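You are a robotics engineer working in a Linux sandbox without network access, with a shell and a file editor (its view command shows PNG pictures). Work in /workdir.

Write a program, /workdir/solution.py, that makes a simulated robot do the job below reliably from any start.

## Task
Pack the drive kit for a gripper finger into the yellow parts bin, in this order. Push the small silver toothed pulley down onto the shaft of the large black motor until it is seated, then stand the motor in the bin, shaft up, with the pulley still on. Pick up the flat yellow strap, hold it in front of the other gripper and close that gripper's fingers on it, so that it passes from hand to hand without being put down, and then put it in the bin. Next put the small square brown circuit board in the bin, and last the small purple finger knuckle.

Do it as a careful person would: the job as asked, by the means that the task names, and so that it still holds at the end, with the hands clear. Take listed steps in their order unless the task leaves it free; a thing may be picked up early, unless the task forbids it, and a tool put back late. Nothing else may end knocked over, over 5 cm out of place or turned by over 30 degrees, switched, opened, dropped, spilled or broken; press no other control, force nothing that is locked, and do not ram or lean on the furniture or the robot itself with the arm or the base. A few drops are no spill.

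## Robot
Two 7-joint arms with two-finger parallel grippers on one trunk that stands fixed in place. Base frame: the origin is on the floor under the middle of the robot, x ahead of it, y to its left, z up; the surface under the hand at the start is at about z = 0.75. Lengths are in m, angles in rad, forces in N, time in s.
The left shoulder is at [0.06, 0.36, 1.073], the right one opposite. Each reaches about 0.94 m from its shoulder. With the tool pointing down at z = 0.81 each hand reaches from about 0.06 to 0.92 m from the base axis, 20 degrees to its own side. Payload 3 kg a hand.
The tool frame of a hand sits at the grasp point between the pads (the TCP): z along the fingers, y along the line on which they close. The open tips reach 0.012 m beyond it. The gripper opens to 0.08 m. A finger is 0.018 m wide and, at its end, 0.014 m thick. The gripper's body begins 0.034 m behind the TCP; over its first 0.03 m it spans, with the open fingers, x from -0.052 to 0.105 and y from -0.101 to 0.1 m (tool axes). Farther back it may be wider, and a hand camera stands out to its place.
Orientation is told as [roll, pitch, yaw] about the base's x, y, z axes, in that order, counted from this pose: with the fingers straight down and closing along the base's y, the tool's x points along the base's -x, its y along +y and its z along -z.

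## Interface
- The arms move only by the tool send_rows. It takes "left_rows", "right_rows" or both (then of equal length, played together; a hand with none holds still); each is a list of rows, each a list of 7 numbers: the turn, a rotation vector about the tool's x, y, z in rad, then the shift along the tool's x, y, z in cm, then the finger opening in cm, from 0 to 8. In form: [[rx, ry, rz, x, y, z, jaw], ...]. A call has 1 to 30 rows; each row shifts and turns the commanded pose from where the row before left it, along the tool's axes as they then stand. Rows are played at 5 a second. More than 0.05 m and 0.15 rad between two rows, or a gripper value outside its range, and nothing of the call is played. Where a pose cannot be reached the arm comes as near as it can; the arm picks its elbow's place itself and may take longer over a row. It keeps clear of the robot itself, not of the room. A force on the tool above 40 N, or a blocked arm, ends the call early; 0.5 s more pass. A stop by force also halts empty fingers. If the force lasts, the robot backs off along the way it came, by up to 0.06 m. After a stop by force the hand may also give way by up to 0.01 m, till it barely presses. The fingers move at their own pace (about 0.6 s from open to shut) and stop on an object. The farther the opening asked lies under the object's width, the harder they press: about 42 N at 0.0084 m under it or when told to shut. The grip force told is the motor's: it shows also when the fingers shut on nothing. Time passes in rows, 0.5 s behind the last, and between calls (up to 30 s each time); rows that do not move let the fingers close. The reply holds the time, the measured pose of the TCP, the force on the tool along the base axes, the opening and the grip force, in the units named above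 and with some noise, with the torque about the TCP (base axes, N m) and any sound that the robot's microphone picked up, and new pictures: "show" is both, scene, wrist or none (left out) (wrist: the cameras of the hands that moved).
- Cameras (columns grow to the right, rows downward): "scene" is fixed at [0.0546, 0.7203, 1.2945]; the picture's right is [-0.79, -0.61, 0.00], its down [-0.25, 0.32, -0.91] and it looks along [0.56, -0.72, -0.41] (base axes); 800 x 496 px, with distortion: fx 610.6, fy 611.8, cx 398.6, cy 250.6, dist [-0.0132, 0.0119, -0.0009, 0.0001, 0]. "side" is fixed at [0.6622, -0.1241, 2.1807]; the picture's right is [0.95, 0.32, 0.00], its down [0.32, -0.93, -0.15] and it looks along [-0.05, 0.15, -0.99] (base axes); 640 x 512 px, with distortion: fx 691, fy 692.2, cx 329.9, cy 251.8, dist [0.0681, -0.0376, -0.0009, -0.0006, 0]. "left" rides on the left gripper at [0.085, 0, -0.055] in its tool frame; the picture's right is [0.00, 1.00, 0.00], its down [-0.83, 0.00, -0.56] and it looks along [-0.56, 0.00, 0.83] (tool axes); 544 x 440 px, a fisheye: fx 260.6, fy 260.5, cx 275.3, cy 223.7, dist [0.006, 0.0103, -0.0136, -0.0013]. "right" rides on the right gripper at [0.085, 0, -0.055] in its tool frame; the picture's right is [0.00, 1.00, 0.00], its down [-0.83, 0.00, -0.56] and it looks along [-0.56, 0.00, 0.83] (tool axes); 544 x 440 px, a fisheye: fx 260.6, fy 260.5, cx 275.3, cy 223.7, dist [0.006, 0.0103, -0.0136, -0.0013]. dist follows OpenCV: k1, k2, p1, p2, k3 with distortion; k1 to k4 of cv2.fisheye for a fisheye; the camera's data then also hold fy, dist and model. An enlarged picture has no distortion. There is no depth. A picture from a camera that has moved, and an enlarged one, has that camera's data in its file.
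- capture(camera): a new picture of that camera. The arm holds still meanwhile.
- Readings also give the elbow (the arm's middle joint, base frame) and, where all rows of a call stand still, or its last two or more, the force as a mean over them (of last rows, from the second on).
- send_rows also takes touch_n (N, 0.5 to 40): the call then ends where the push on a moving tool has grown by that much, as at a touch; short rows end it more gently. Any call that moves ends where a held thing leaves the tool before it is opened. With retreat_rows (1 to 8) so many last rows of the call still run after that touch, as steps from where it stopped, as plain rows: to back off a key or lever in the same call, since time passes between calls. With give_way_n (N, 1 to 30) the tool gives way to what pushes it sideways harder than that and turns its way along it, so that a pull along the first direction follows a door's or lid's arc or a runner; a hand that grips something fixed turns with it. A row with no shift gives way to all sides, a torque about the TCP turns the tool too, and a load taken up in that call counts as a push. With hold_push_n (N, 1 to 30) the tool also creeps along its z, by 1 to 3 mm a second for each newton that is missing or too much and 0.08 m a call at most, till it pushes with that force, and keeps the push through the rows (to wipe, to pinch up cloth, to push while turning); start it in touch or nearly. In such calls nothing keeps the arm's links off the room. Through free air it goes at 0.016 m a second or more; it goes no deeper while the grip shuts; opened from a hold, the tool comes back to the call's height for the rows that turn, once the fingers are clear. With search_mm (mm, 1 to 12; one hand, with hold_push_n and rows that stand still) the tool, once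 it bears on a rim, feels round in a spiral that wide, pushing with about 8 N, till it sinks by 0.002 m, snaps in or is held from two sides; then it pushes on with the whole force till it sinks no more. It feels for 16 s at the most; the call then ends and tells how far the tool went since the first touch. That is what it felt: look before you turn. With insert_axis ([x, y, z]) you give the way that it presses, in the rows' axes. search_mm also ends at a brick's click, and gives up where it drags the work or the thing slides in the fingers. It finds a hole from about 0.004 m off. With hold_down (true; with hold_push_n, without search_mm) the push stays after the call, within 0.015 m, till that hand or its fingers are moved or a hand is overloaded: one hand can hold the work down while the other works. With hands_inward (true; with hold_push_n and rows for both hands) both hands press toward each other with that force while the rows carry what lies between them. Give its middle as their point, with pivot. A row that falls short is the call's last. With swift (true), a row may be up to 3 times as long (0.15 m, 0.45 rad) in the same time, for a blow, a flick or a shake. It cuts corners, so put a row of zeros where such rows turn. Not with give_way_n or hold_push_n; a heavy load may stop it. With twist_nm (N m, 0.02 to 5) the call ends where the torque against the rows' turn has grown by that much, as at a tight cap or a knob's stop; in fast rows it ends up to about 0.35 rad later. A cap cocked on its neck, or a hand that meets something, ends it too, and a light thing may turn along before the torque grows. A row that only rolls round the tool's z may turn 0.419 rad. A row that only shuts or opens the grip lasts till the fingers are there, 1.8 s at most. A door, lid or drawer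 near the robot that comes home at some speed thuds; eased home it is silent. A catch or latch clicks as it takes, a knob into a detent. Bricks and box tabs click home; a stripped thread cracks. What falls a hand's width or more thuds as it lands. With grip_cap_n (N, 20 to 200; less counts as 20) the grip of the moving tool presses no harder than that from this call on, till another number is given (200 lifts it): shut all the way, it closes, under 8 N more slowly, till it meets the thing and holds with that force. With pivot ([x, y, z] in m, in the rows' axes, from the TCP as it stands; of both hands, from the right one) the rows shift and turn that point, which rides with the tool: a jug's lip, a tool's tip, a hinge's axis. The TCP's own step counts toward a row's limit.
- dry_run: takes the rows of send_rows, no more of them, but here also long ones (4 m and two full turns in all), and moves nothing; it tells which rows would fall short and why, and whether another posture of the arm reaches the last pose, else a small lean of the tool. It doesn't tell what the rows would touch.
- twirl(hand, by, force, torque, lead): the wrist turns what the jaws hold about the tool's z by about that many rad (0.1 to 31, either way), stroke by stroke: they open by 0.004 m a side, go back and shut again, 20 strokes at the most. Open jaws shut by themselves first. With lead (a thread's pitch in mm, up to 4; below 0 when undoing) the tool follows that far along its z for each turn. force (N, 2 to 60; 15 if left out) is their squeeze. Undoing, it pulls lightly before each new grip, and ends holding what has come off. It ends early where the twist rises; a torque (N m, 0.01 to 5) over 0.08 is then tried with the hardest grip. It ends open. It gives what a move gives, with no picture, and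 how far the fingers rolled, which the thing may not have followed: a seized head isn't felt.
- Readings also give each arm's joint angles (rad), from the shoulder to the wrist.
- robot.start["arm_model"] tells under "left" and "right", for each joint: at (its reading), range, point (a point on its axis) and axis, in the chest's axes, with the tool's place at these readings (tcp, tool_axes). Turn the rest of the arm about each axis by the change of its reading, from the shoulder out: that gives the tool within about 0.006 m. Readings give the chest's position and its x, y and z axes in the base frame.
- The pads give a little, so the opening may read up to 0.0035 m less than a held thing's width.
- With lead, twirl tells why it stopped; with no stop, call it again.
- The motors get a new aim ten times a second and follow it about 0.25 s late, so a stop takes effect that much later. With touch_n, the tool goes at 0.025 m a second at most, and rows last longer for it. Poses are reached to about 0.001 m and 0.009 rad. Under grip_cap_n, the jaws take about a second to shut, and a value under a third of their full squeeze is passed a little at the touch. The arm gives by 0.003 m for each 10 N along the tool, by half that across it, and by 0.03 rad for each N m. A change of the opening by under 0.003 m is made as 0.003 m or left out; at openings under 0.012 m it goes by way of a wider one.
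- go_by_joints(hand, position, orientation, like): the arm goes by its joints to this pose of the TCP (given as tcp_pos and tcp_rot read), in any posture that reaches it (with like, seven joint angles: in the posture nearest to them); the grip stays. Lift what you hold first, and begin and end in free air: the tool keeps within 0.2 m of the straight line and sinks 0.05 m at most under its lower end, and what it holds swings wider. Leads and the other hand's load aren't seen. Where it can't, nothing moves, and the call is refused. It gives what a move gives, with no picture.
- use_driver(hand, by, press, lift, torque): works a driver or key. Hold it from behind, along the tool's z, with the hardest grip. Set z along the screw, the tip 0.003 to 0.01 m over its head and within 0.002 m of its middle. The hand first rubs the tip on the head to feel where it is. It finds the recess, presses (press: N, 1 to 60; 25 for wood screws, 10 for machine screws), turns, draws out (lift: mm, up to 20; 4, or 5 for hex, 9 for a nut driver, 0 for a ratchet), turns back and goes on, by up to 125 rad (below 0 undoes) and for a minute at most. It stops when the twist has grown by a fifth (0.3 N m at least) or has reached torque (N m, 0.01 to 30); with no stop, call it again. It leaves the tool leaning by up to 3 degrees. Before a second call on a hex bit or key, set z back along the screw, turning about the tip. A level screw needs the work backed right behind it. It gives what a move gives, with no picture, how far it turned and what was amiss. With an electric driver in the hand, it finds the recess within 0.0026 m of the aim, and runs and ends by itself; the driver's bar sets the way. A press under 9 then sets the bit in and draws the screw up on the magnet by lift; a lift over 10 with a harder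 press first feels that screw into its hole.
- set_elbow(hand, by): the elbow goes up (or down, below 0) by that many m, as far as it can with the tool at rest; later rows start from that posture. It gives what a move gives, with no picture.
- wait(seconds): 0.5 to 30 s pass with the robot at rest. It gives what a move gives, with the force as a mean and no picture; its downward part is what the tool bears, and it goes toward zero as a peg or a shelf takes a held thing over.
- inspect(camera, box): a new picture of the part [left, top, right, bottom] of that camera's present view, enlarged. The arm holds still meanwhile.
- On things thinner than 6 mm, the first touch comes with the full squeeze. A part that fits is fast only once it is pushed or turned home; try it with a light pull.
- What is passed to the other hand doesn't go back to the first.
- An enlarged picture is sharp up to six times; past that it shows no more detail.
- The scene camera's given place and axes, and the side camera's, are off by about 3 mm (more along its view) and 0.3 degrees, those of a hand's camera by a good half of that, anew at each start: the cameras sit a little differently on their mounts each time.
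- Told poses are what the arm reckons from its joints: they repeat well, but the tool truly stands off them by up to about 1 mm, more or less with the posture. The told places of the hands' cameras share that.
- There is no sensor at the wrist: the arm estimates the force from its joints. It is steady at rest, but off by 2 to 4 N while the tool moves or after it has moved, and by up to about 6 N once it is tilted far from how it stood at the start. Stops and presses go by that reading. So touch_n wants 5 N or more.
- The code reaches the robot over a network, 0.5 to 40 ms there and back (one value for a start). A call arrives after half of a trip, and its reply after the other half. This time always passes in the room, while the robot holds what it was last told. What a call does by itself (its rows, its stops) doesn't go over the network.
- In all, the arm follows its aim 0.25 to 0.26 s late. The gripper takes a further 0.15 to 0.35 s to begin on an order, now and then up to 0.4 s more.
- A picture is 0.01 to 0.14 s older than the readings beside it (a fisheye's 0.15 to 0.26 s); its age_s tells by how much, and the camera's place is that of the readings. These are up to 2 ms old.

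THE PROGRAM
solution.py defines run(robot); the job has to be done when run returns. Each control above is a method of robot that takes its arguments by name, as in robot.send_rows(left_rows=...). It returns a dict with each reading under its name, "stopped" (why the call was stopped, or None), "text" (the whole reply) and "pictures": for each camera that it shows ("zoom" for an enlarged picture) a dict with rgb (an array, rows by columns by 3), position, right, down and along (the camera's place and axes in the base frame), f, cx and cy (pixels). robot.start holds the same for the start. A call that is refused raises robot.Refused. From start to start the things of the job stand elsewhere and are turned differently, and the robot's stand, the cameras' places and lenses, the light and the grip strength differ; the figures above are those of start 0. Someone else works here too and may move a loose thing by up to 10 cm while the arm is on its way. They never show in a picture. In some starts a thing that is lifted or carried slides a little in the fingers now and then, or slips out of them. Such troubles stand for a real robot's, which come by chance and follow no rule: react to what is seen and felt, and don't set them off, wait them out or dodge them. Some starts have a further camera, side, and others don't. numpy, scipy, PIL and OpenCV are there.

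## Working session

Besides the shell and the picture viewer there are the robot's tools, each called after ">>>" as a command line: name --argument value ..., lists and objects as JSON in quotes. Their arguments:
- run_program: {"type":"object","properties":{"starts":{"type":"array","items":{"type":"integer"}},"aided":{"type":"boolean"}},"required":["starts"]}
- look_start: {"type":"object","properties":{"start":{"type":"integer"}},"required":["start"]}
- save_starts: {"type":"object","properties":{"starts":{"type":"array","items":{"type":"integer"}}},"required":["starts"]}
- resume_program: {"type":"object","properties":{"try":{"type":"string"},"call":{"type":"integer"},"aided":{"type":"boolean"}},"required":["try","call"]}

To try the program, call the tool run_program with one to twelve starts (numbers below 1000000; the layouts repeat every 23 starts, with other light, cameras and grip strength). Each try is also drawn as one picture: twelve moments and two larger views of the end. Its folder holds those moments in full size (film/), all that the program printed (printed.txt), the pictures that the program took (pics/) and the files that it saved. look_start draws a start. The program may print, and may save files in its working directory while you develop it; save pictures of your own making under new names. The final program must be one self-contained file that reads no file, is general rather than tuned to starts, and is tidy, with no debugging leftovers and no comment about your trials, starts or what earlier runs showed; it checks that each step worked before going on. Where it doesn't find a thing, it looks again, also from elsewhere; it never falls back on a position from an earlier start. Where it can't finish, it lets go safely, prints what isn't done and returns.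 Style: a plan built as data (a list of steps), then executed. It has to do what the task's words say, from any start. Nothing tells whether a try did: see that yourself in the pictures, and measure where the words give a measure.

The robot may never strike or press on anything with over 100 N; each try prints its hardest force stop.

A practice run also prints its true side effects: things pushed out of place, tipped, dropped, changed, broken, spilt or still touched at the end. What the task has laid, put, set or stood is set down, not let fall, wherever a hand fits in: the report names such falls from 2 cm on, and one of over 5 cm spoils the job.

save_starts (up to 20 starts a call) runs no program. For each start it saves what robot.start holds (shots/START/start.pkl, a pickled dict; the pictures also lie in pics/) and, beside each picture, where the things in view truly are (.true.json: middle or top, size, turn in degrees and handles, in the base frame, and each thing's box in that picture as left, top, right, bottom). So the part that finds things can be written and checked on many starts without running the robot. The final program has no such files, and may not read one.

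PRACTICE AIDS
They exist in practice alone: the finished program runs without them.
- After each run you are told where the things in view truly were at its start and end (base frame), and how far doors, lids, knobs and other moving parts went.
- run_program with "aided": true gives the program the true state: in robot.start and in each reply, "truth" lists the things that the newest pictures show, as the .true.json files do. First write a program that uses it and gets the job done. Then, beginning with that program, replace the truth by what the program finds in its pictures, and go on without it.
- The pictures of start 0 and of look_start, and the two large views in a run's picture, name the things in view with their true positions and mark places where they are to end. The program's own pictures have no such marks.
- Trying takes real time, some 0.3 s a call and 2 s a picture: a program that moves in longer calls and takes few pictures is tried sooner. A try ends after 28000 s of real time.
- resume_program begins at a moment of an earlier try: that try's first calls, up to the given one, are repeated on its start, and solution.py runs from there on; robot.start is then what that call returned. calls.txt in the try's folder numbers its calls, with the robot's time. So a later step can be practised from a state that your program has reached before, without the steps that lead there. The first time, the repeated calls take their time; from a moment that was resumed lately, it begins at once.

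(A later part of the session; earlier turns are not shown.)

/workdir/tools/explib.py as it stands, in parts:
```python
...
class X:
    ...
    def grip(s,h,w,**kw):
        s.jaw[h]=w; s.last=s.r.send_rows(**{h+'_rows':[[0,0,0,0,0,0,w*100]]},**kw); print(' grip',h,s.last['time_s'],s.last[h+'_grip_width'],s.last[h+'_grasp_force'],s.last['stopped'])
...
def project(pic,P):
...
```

View /workdir/v/a.png

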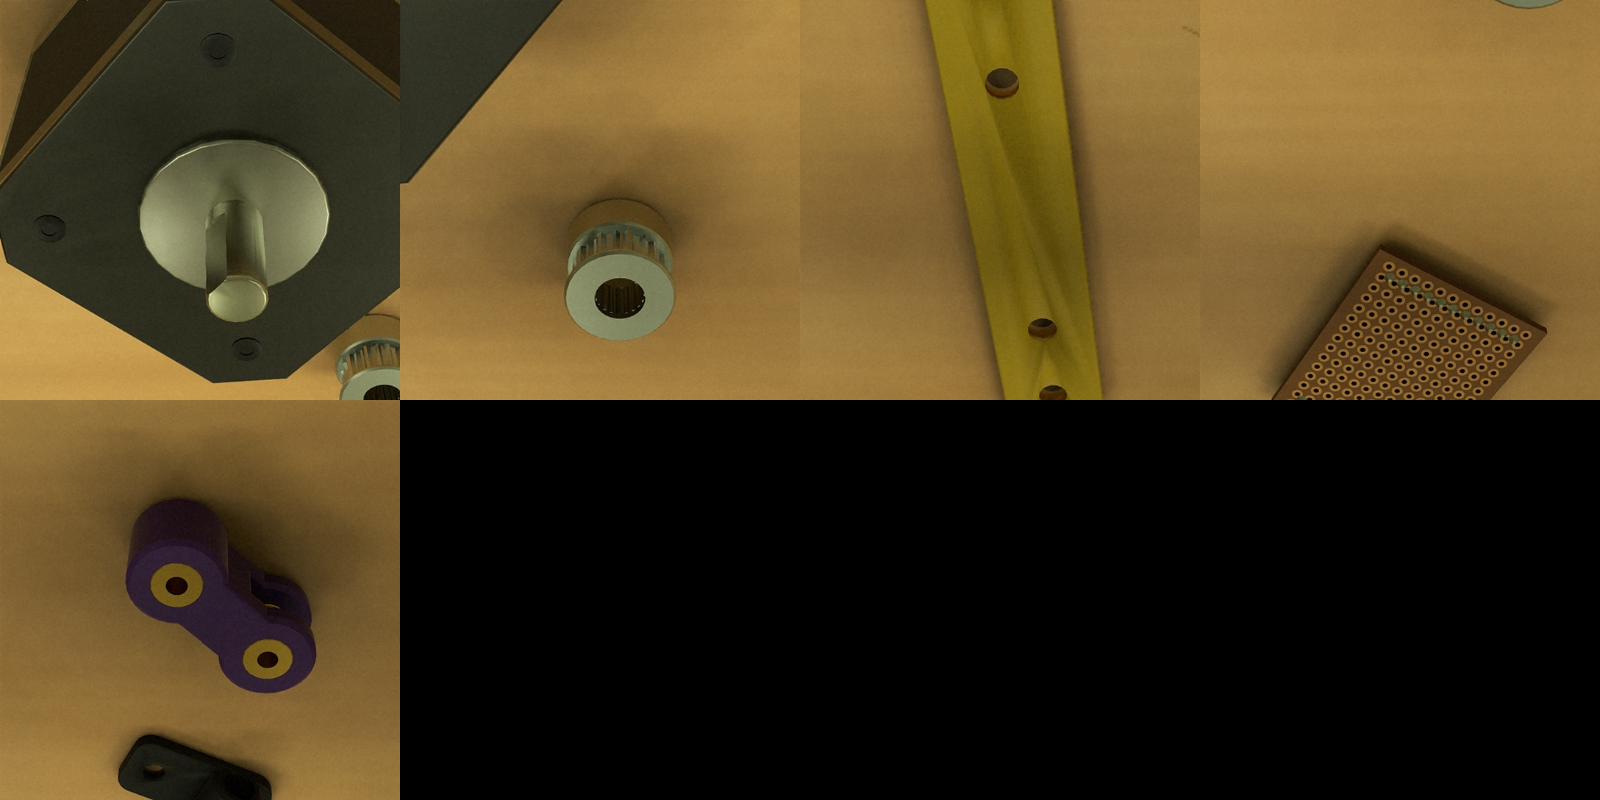

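```bash
mkdir -p /workdir/src; cd /workdir/src; cat > a_base.py <<'E'
"""Pack the drive kit for a gripper finger into the yellow parts bin.

The hand cameras first survey the bench, which gives a map of the obstacles and
the places of the parts. The steps of PLAN then run one after another. Each
looks again just before it acts, checks its result and is repeated if need be.

Frames are 4 x 4 matrices. A thing's own frame lies in the middle of its foot,
with z up and x along its length. Units are m, rad and N.
"""
import itertools

import cv2
import numpy as np
from scipy import ndimage, optimize
from scipy.spatial.transform import Rotation

PLAN = [
    ("survey the bench", "survey", ()),
    ("seat the pulley on the motor's shaft", "seat_pulley", ()),
    ("stand the motor in the bin", "pack", ("motor",)),
    ("pass the strap from hand to hand", "hand_over", ("strap",)),
    ("put the strap in the bin", "pack", ("strap",)),
    ("put the circuit board in the bin", "pack", ("board",)),
    ("put the knuckle in the bin", "pack", ("knuckle",)),
]
ATTEMPTS = 6

TABLE = 0.75
SIZE = {
    "bin": (0.147, 0.232, 0.125),
    "motor": (0.057, 0.057, 0.051),
    "pulley": (0.0177, 0.0177, 0.016),
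    "strap": (0.094, 0.018, 0.004),
    "board": (0.034, 0.040, 0.004),
    "knuckle": (0.032, 0.014, 0.012),
}
BIN_FLOOR = 0.004
BIN_FRONT = 0.072      # height of the low wall, at the bin's -y end
BOSS_RADIUS = 0.01325  # the bright disc round the motor's shaft
BOSS_TOP = 0.0525
SHAFT_TOP = 0.069

# The room that each thing takes, as boxes (low corner, high corner).
BOXES = {name: [((-x / 2, -y / 2, 0), (x / 2, y / 2, z))] for name, (x, y, z) in SIZE.items()}
BOXES["motor"].append(((-0.009, -0.009, 0), (0.009, 0.009, SHAFT_TOP)))
BOXES["bin"] = [
    ((-0.075, -0.117, 0), (-0.070, 0.117, 0.125)),
    ((0.070, -0.117, 0), (0.075, 0.117, 0.125)),
    ((-0.075, 0.112, 0), (0.075, 0.117, 0.125)),
    ((-0.075, 0.102, 0.108), (0.075, 0.117, 0.125)),
    ((-0.075, -0.117, 0), (0.075, -0.111, BIN_FRONT)),
    ((-0.075, -0.117, 0), (-0.061, -0.111, 0.125)),
    ((0.061, -0.117, 0), (0.075, -0.111, 0.125)),
]

FINGERTIP = 0.012  # how far the tips reach beyond the TCP
OPEN = 0.08
HOVER = 0.10       # height over a grasp from which the hand looks and descends
ROOMY = 0.025      # clearance wanted in free travel
TIGHT = 0.005      # least clearance accepted close to things

# Survey poses (x, |y|, z, yaw in degrees), mirrored for the two hands.
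SURVEY = [(0.36, 0.20, 1.28, 0), (0.45, 0.60, 1.28, 0), (0.64, 0.42, 1.28, 45), (0.66, 0.18, 1.26, 100),
          (0.66, 0.17, 1.26, 180), (0.50, 0.20, 1.30, 90), (0.56, 0.17, 1.22, 0)]
PARK = (0.34, 0.46, 1.12)


class Trouble(Exception):
    """A step did not go as it should and has to be taken up again."""


# ---------------------------------------------------------------- geometry

FINGERS_DOWN = np.diag([-1.0, 1.0, -1.0, 1.0])


def frame(x=0.0, y=0.0, z=0.0, yaw=0.0, pitch=0.0, roll=0.0):
    result = np.eye(4)
    result[:3, :3] = Rotation.from_euler("xyz", (roll, pitch, yaw)).as_matrix()
    result[:3, 3] = x, y, z
    return result


def tool(*place, **turn):
    """A tool frame. At yaw 0 its camera is on the -x side; pitch raises the camera."""
    return frame(*place, **turn) @ FINGERS_DOWN


def raised(pose, height):
    return frame(z=height) @ pose


def inverse(pose):
    return np.linalg.inv(pose)


def carry(pose, points):
    """Points given in a frame, as they lie in that frame's parent."""
    return np.asarray(points) @ pose[:3, :3].T + pose[:3, 3]


def yaw_of(pose):
    return np.arctan2(pose[1, 0], pose[0, 0])


def grid(*axes):
    return np.stack(np.meshgrid(*axes, indexing="ij"), -1)


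def prism(outline, y_range, spacing=0.008):
    """Points on the surface of a quadrilateral in (x, z) that is drawn out along y."""
    a, b, c, d = np.array(outline, float)
    lengths = np.linalg.norm([b - a, c - d], axis=1).max(), np.linalg.norm(d - a), np.ptp(y_range)
    share = grid(*[np.linspace(0, 1, int(np.ceil(n / spacing)) + 1) for n in lengths]).reshape(-1, 3)
    u, v, w = share[((share == 0) | (share == 1)).any(1)].T[..., None]
    xz = (1 - v) * (a + u * (b - a)) + v * (d + u * (c - d))
    return np.column_stack([xz[:, 0], y_range[0] + w * (y_range[1] - y_range[0]), xz[:, 1]])


def block(low, high):
    return prism([(low[0], low[2]), (high[0], low[2]), (high[0], high[2]), (low[0], high[2])], (low[1], high[1]))


def box_distance(points, low, high):
    outside = np.maximum(np.subtract(low, points), np.subtract(points, high))
    return np.linalg.norm(np.maximum(outside, 0), axis=-1)


SURFACE = {name: np.vstack([block(*box) for box in boxes]) for name, boxes in BOXES.items()}

GRIPPER = np.vstack([
    prism([(-0.020, -0.034), (0.020, -0.034), (0.032, -0.100), (-0.032, -0.100)], (-0.104, 0.104)),  # body
    block((-0.054, -0.018, -0.095), (-0.025, 0.018, -0.047)),                                        # its box
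    prism([(0.099, -0.048), (0.114, -0.070), (0.092, -0.085), (0.076, -0.063)], (-0.014, 0.014)),    # camera
    prism([(0.028, -0.093), (0.088, -0.068), (0.088, -0.079), (0.028, -0.104)], (-0.005, 0.005)),    # its stalk
    block((-0.014, -0.104, -0.127), (0.014, 0.104, -0.100)),                                         # connector
    block((-0.044, -0.092, -0.155), (0.044, 0.092, -0.108)),                                         # flange
    block((-0.042, -0.042, -0.260), (0.042, 0.042, -0.160)),                                         # last joint
])


def hand_points(opening, load=None):
    """The surface of a hand in its tool frame, with the load (name, frame) that it holds."""
    finger = np.vstack([block((-0.009, 0, -0.010), (0.009, 0.014, FINGERTIP)),
                        block((-0.0105, 0, -0.034), (0.0105, 0.026, -0.015))]) + (0, opening / 2, 0)
    held = [carry(load[1], SURFACE[load[0]])] if load else []
    return np.vstack([GRIPPER, finger, finger * (1, -1, 1), *held])


# ---------------------------------------------------------------- the arms

class Arm:
    """One arm: its last readings, what it holds, and a model of its joints."""

    def __init__(self, name, start):
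        model = start["arm_model"][name]
        chest = np.eye(4)
        chest[:3, :3], chest[:3, 3] = np.transpose(start["chest axes"]), start["chest position"]
        self.name = name
        self.side = 1 if name == "left" else -1
        self.zero, self.range = np.array(model["at"]), np.array(model["range"])
        self.points = carry(chest, model["point"])
        self.axes = np.array(model["axis"]) @ chest[:3, :3].T
        self.axes /= np.linalg.norm(self.axes, axis=1, keepdims=True)
        self.note(start)
        self.zero_pose = self.pose
        self.jaw = OPEN
        self.load = None

    def note(self, reply):
        """Take over the readings that a reply holds for this arm."""
        if f"{self.name}_tcp_pos" in reply:
            self.pose = tool(*reply[f"{self.name}_tcp_pos"], *reply[f"{self.name}_tcp_rot"][::-1])
            self.joints = np.array(reply[f"{self.name}_joint angles"])
            self.width = reply[f"{self.name}_grip_width"]
            self.force = np.array(reply[f"{self.name}_force"])

    def surface(self):
        return hand_points(max(self.jaw, self.width), self.load)

    def azimuth(self, position):
        return np.arctan2(position[..., 1] - self.points[0, 1], position[..., 0] - self.points[0, 0])

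    def coordinates(self, poses):
        """Poses as (x, y, z, tilt about x, tilt about y, spin), the spin within the wrist's range."""
        turn = (poses @ FINGERS_DOWN)[..., :3, :3]
        axis = np.cross((0, 0, 1), turn[..., 2])
        angle = np.arccos(np.clip(turn[..., 2, 2], -1, 1))
        tilt = axis / np.sinc(angle / np.pi)[..., None]
        rest = Rotation.from_rotvec(-tilt).as_matrix() @ turn
        middle = self.azimuth(poses[..., :3, 3]) - self.range[6].mean()
        spin = middle + (np.arctan2(rest[..., 1, 0], rest[..., 0, 0]) - middle + np.pi) % (2 * np.pi) - np.pi
        return np.concatenate([poses[..., :3, 3], tilt[..., :2], spin[..., None]], -1)

    def path(self, stops, stride=0.035):
        """The poses, a row apart, that lead through these coordinates, resting a row at each."""
        steps, last = [], self.coordinates(self.pose)
        for stop in stops:
            way = stop - last
            count = max(np.linalg.norm(way[:3]) / stride, (np.linalg.norm(way[3:5]) + abs(way[5])) / 0.12)
            if count > 0.01:
                steps += [*np.linspace(last, stop, int(np.ceil(count)) + 1)[1:], stop]
            last = stop
        steps = np.array(steps or [last])
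        poses = np.tile(np.eye(4), (len(steps), 1, 1))
        tilt = Rotation.from_rotvec(np.pad(steps[:, 3:5], ((0, 0), (0, 1))))
        poses[:, :3, :3] = (tilt * Rotation.from_rotvec(np.outer(steps[:, 5], (0, 0, 1)))).as_matrix()
        poses[:, :3, 3] = steps[:, :3]
        return poses @ FINGERS_DOWN

    def forward(self, joints):
        """For rows of joint angles: a point on each joint's axis, the axes, and the tool frame."""
        motion = np.tile(np.eye(4), (len(joints), 1, 1))
        points, axes = [], []
        for point, axis, angle in zip(self.points, self.axes, (joints - self.zero).T):
            points.append(motion[:, :3, :3] @ point + motion[:, :3, 3])
            axes.append(motion[:, :3, :3] @ axis)
            cross = np.cross(np.eye(3), axis)
            step = np.tile(np.eye(4), (len(joints), 1, 1))
            step[:, :3, :3] += np.sin(angle)[:, None, None] * cross + (1 - np.cos(angle))[:, None, None] * cross @ cross
            step[:, :3, 3] = point - step[:, :3, :3] @ point
            motion = motion @ step
        return np.stack(points, 1), np.stack(axes, 1), motion @ self.zero_pose

    def solve(self, joints, goals, rounds):
        """Move rows of joint angles toward their goals; also tells which have arrived."""
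        for remaining in range(rounds, -1, -1):
            points, axes, poses = self.forward(joints)
            turn = Rotation.from_matrix(goals[:, :3, :3] @ poses[:, :3, :3].transpose(0, 2, 1)).as_rotvec()
            error = np.hstack([goals[:, :3, 3] - poses[:, :3, 3], 0.3 * turn])
            if not remaining:
                return joints, np.linalg.norm(error, axis=1) < 0.002
            effect = np.concatenate([np.cross(axes, poses[:, None, :3, 3] - points), 0.3 * axes], 2)
            step = (effect @ np.linalg.solve(effect.transpose(0, 2, 1) @ effect + 1e-4 * np.eye(6), error[..., None]))[..., 0]
            step /= np.maximum(1, np.abs(step).max(1, keepdims=True) / 0.4)
            joints = np.clip(joints + step, self.range[:, 0] + 0.05, self.range[:, 1] - 0.05)

    def postures(self, goals):
        """Elbow-up joint angles for these poses, and their strain: 0 if easy, infinite if out of reach."""
        goals = np.array(goals)
        place = self.coordinates(goals)
        joints = np.tile((0, 0.3, 0, 1.9, 0, 0.9, 0.0), (len(goals), 1))
        joints[:, 0] = self.azimuth(place)
        joints[:, 6] = joints[:, 0] - place[:, 5]
        joints, arrived = self.solve(joints, goals, 12)
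        slack = np.minimum(joints - self.range[:, 0], self.range[:, 1] - joints).min(1)
        strain = np.maximum(0, 1 - slack / 0.5) + np.maximum(0, 1.1 - joints[:, 3]) * 2
        return joints, np.where(arrived & (slack > 0.12) & (joints[:, 3] > 0.6), strain, np.inf)

    def track(self, path):
        """The joint angles along a path from where the arm is, or None if it cannot follow."""
        joints, result = self.joints[None], []
        for pose in path:
            joints, arrived = self.solve(joints, pose[None], 3)
            if not arrived[0]:
                return None
            result.append(joints[0])
        return np.array(result)

    def forearm(self, joints):
        """Middles of balls, 0.06 m in radius, that cover the forearm and the wrist."""
        points, axes, _ = self.forward(joints)
        elbow, wrist, across = points[:, 3], points[:, 5], axes[:, 5]
        line = [wrist + share * (elbow - wrist) for share in (0, 0.15, 0.3, 0.5, 0.7)]
        return np.stack(line + [p + s * 0.035 * across for p in line[:3] for s in (-1, 1)], 1)


E
cat > c_room.py <<'E'
# ---------------------------------------------------------------- the room

class Room:
    """Where the known things are, and how far it is to everything else on the bench."""

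    CELL = 0.008
    CORNER = np.array([0.25, -0.85, TABLE + CELL / 2])
    CELLS = (100, 205, 58)

    def __init__(self):
        self.things = {}
        self.gap = np.ones(self.CELLS, np.float32)

    def map_obstacles(self, views):
        """Carve away all space through which bare bench is seen; what remains is in the way."""
        points = (np.indices(self.CELLS).reshape(3, -1).T * self.CELL + self.CORNER).astype(np.float32)
        near, far = bench_extent(views)
        solid, seen = np.ones(len(points), bool), np.zeros(len(points), int)
        for view in views:
            index = np.nonzero(solid & (points[:, 2] < view.position[2] - 0.03))[0]
            pixels = view.project(points[index])
            inside = view.shows(pixels)
            index, (u, v) = index[inside], pixels[inside].round().astype(int).T
            offset = points[index] - view.position
            bench = view.looks("bench") > 0.5
            reach = np.maximum(0.5 * self.CELL * view.f / np.linalg.norm(offset, axis=1), 1.5)
            over_bin = points[index, 2] > TABLE + SIZE["bin"][2] + self.CELL
            depth = np.where(over_bin, ndimage.distance_transform_edt(bench | (view.looks("bin") > 0.5))[v, u],
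                             ndimage.distance_transform_edt(bench)[v, u])
            solid[index[depth > reach]] = False
            behind = view.position[:2] + offset[:, :2] * (TABLE - view.position[2]) / offset[:, 2:]
            seen[index] += ((behind > near) & (behind < far)).all(1) & (v < FINGER_ROW)
        solid &= seen >= 3
        for name, pose in self.things.items():
            x, y, _ = SIZE[name]
            top = max(high[2] for _, high in BOXES[name])
            distance = box_distance(carry(inverse(pose), points[solid]), (-x / 2, -y / 2, 0), (x / 2, y / 2, top))
            solid[solid] = distance > (0.018 if top > 0.04 else 0.008)
        labels, _ = ndimage.label(solid.reshape(self.CELLS), np.ones((3, 3, 3)))
        keep = np.bincount(labels.ravel()) >= 25
        keep[labels[:, :, 0]] = True
        keep[0] = False
        self.gap = (ndimage.distance_transform_edt(~keep[labels]) - 0.5).astype(np.float32) * self.CELL

    def distance(self, points, ignore=()):
        """How far each of these points is from the nearest obstacle, the table aside."""
        flat = points.reshape(-1, 3)
        result = ndimage.map_coordinates(self.gap, ((flat - self.CORNER) / self.CELL).T, order=1, mode="nearest")
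        for name, pose in self.things.items():
            if name not in ignore:
                close = np.linalg.norm(flat - pose[:3, 3], axis=1) < np.linalg.norm(SIZE[name]) + 0.06
                local = carry(inverse(pose), flat[close])
                nearest = np.min([box_distance(local, *box) for box in BOXES[name]], 0)
                result[close] = np.minimum(result[close], nearest)
        return result.reshape(points.shape[:-1])

    def clearance(self, poses, surface, ignore=()):
        """The clearance of a hand's surface at each of these poses."""
        return self.distance(np.array([carry(pose, surface) for pose in poses]), ignore).min(1)

    def arm_clearance(self, arm, joints):
        return self.distance(arm.forearm(joints)).min(1) - 0.06

    def route(self, arm, goal):
        """A short path to the goal that keeps clear of everything."""
        start, end = arm.coordinates(arm.pose), arm.coordinates(goal)
        surface = arm.surface()[::3]
        detours = [(x, y) for x in (0.42, 0.52, 0.62) for y in np.linspace(start[1], end[1], 3)]
        detours += [(x + dx, y + dy) for x, y in (start[:2], end[:2])
                    for dx, dy in ((-0.12, 0), (-0.09, 0.09), (-0.09, -0.09), (0, 0.12), (0, -0.12))]
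        options = [[end]]
        for height in max(start[2], end[2]) + np.array([0, 0.04, 0.08, 0.14, 0.22, 0.30]):
            up, over = np.r_[start[:2], height, start[3:]], np.r_[end[:2], height, end[3:]]
            options.append([up, over, end])
            for spot in detours:
                turn = [np.r_[spot, height, start[3:]], np.r_[spot, height, end[3:]]]
                options.append([up, *turn, over, end])
                options.append([np.r_[spot, start[2:]], *turn, np.r_[spot, end[2:]], end])
        options.sort(key=lambda stops: np.linalg.norm(np.diff([start, *stops], axis=0)[:, :3], axis=1).sum()
                     + 0.02 * len(stops))
        at_start, at_end = self.clearance([arm.pose, goal], surface)
        best, best_margin = None, -ROOMY + TIGHT
        for stops in options:
            path = arm.path(stops)
            wanted = np.minimum(at_start + 0.1 * np.linalg.norm(path[:, :3, 3] - start[:3], axis=1),
                                at_end + 0.1 * np.linalg.norm(path[:, :3, 3] - end[:3], axis=1)) - 0.004
            wanted = np.clip(wanted, min(TIGHT, at_start, at_end), ROOMY)
            clear = self.clearance(path, surface)
            margin = (clear - wanted).min()
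            if margin <= best_margin or clear.min() < min(TIGHT, at_start, at_end) - 0.002:
                continue
            joints = arm.track(path)
            if joints is None:
                continue
            links = self.arm_clearance(arm, joints)
            margin = min(margin, links.min() - min(0.01, links[0] - 0.004, links[-1] - 0.004))
            if margin >= 0:
                return path
            if margin > best_margin:
                best, best_margin = path, margin
        if best is None:
            raise Trouble(f"the {arm.name} hand has no clear way")
        return best

    def bin_relief(self, cells, margin):
        """Over these spots of the bin's frame, the height of what lies within the margin."""
        relief = np.full(cells.shape[:-1], BIN_FLOOR - margin)
        for name in ("bin", "motor"):
            if name in self.things:
                place = inverse(self.things["bin"]) @ self.things[name]
                local = carry(inverse(place), cells)[..., :2]
                for low, high in BOXES[name]:
                    under = box_distance(local, low[:2], high[:2]) < margin
                    relief[under] = np.maximum(relief[under], place[2, 3] + high[2])
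        return relief + margin

    def in_bin(self, pose):
        x, y, _ = np.abs(carry(inverse(self.things["bin"]), pose[:3, 3]))
        return x < SIZE["bin"][0] / 2 and y < SIZE["bin"][1] / 2


# ---------------------------------------------------------------- choosing grasps and places

class Grip:
    """A way to hold a thing: the tool's frame in the thing's, and the width between the pads."""

    def __init__(self, name, yaw, width, height, shift=0.0, pitch=0.0, cost=0.0):
        self.name, self.width = name, width
        self.opening = min(OPEN, width + 0.018)
        self.cost = cost + 3 * abs(pitch)
        height += FINGERTIP * np.cos(pitch) + 0.009 * abs(np.sin(pitch))
        self.pose = frame(yaw=yaw) @ tool(-shift, 0, height, pitch=pitch)
        self.style = (name, width, shift, pitch)

    @property
    def load(self):
        return self.name, inverse(self.pose)


def grips(name):
    """The ways to take a thing off the table. With a shift, the thing juts out away from the camera."""
    length, width, _ = SIZE[name]
    halves, quarters = (0, np.pi), np.arange(4) * np.pi / 2
    pitches = np.radians([0, 12, -12, 24])
    if name == "pulley":
        return [Grip(name, yaw, width, 0.005) for yaw in np.arange(24) * np.pi / 12]
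    if name == "motor":
        return [Grip(name, yaw, width, 0.035, pitch=pitch) for yaw in quarters for pitch in np.radians([0, 8, 16])]
    if name == "strap":
        return [Grip(name, yaw, width, 0, shift, pitch, cost) for yaw in halves for pitch in pitches
                for shift, cost in ((0, 0), (0.018, 0.1), (-0.018, 0.1), (0.034, 0.3), (-0.034, 0.3))]
    if name == "board":
        return [Grip(name, yaw, (width, length)[turn % 2], 0, shift, pitch, cost) for turn, yaw in enumerate(quarters)
                for pitch in pitches for shift, cost in ((0.007, 0), (0, 0.3))]
    return [Grip(name, yaw, width, 0.003, pitch=pitch) for yaw in halves for pitch in pitches]


def approach_cost(room, arm, poses, surfaces, ignore, hover=HOVER):
    """What it costs to come straight down to each of these poses; infinite where it cannot be done."""
    joints, cost = arm.postures(poses)
    cost = np.maximum(cost, arm.postures([raised(pose, hover) for pose in poses])[1])
    links = room.arm_clearance(arm, joints)
    for i in np.nonzero(np.isfinite(cost))[0]:
        way = [raised(poses[i], height) for height in np.linspace(0, hover, 6)]
        clear = min(room.clearance(way, surfaces[i], ignore).min(), links[i] + 0.01)
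        cost[i] += 3 * max(0, 1 - clear / ROOMY) ** 2 if clear >= TIGHT else np.inf
    return cost


def grasp_costs(room, arm, choices, pose=None):
    """The cost of each grip on a thing, where it lies or at the pose given."""
    name = choices[0].name
    pose = room.things[name] if pose is None else pose
    cost = approach_cost(room, arm, [pose @ grip.pose for grip in choices],
                         [hand_points(grip.opening) for grip in choices], (name,))
    return cost + [grip.cost for grip in choices]


def bin_hover(pose):
    """The pose straight above this one from which a hand goes down into the bin."""
    return raised(pose, TABLE + SIZE["bin"][2] + 0.08 - pose[2, 3])


def bin_place(room, arm, load, opening):
    """The best tool pose for letting go in the bin, as (cost, pose), or (inf, None).

    The hand's width only fits along the bin, with the camera hanging outside a side wall. The motor
    is set down upright; for small things the hand leans so as to bring them down to the floor.
    """
    name, held = load
    surface = hand_points(opening)
    surface = surface[surface[:, 2] > -0.135]
    thing = carry(held, SURFACE[name])
    if name == "motor":
        level = inverse(held)
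        level[:3, 3] = 0
        leans = [(0.0, frame(yaw=-yaw_of(level @ FINGERS_DOWN)) @ level)]
    else:
        leans = [(abs(pitch) + roll, tool(pitch=pitch, roll=sign * roll)) for pitch in np.radians([0, 6, 12, 18, 24])
                 for roll in np.radians([0, 5, 10]) for sign in ((1, -1) if roll else (1,))]
    spots = grid(np.arange(-0.06, -0.005, 0.003), np.arange(-0.084, 0.085, 0.004), [0.0]).reshape(-1, 3)
    cells = grid(np.arange(-0.2, 0.2, 0.001), np.arange(-0.22, 0.22, 0.001), [0.0])
    others = [carry(inverse(room.things["bin"]) @ pose, SURFACE[other])[::2, :2]
              for other, pose in room.things.items() if other not in ("bin", name) and room.in_bin(pose)]
    options = []
    for margin, penalty in ((0.009, 0.0), (0.007, 0.3), (0.005, 1.2)):
        relief = room.bin_relief(cells, margin)

        def lowest(points, places):
            index = ((places[:, None, :2] + points[:, :2] - cells[0, 0, 0, :2]) / 0.001).round().astype(int)
            return (relief[index[..., 0], index[..., 1], 0] - points[:, 2]).max(1)

        for side, (lean, turn) in itertools.product((0, np.pi), leans):
            turn = frame(yaw=side) @ turn
            places = carry(frame(yaw=side), spots)
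            places = places[places[:, 1] < 0.002]
            body = carry(turn, thing)
            resting = BIN_FLOOR - body[:, 2].min()
            places = places[lowest(body, places) < resting + 0.001]
            if not len(places):
                continue
            falls = np.maximum(lowest(carry(turn, surface), places) - resting, 0)
            for place, fall in zip(places, falls):
                if fall > (0.0005 if name == "motor" else 0.04):
                    continue
                cost = penalty + 0.5 * lean + 30 * fall + 200 * max(0, fall - 0.016)
                if name == "motor":
                    cost += 10 * (0.06 - abs(place[0]) - place[1])
                low, high = (body + place).min(0)[:2], (body + place).max(0)[:2]
                cost += 0.3 * sum(((other > low) & (other < high)).all(1).any() for other in others)
                options.append((cost, side, room.things["bin"] @ frame(*place[:2], resting + fall) @ turn))
    options.sort(key=lambda option: option[0])
    options = [option for side in (0, np.pi) for option in [o for o in options if o[1] == side][:400]]
    if not options:
        return np.inf, None
    costs = np.array([option[0] for option in options]) + arm.postures([option[2] for option in options])[1]
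    whole = hand_points(opening, load)
    for i in np.argsort(costs)[:np.isfinite(costs).sum()][::2][:150]:
        pose = options[i][2]
        extra = approach_cost(room, arm, [pose], [whole], tuple(room.things), bin_hover(pose)[2, 3] - pose[2, 3])[0]
        if np.isfinite(extra):
            return options[i][0] + extra, pose
    return np.inf, None


E
```

```text
(no output)
```

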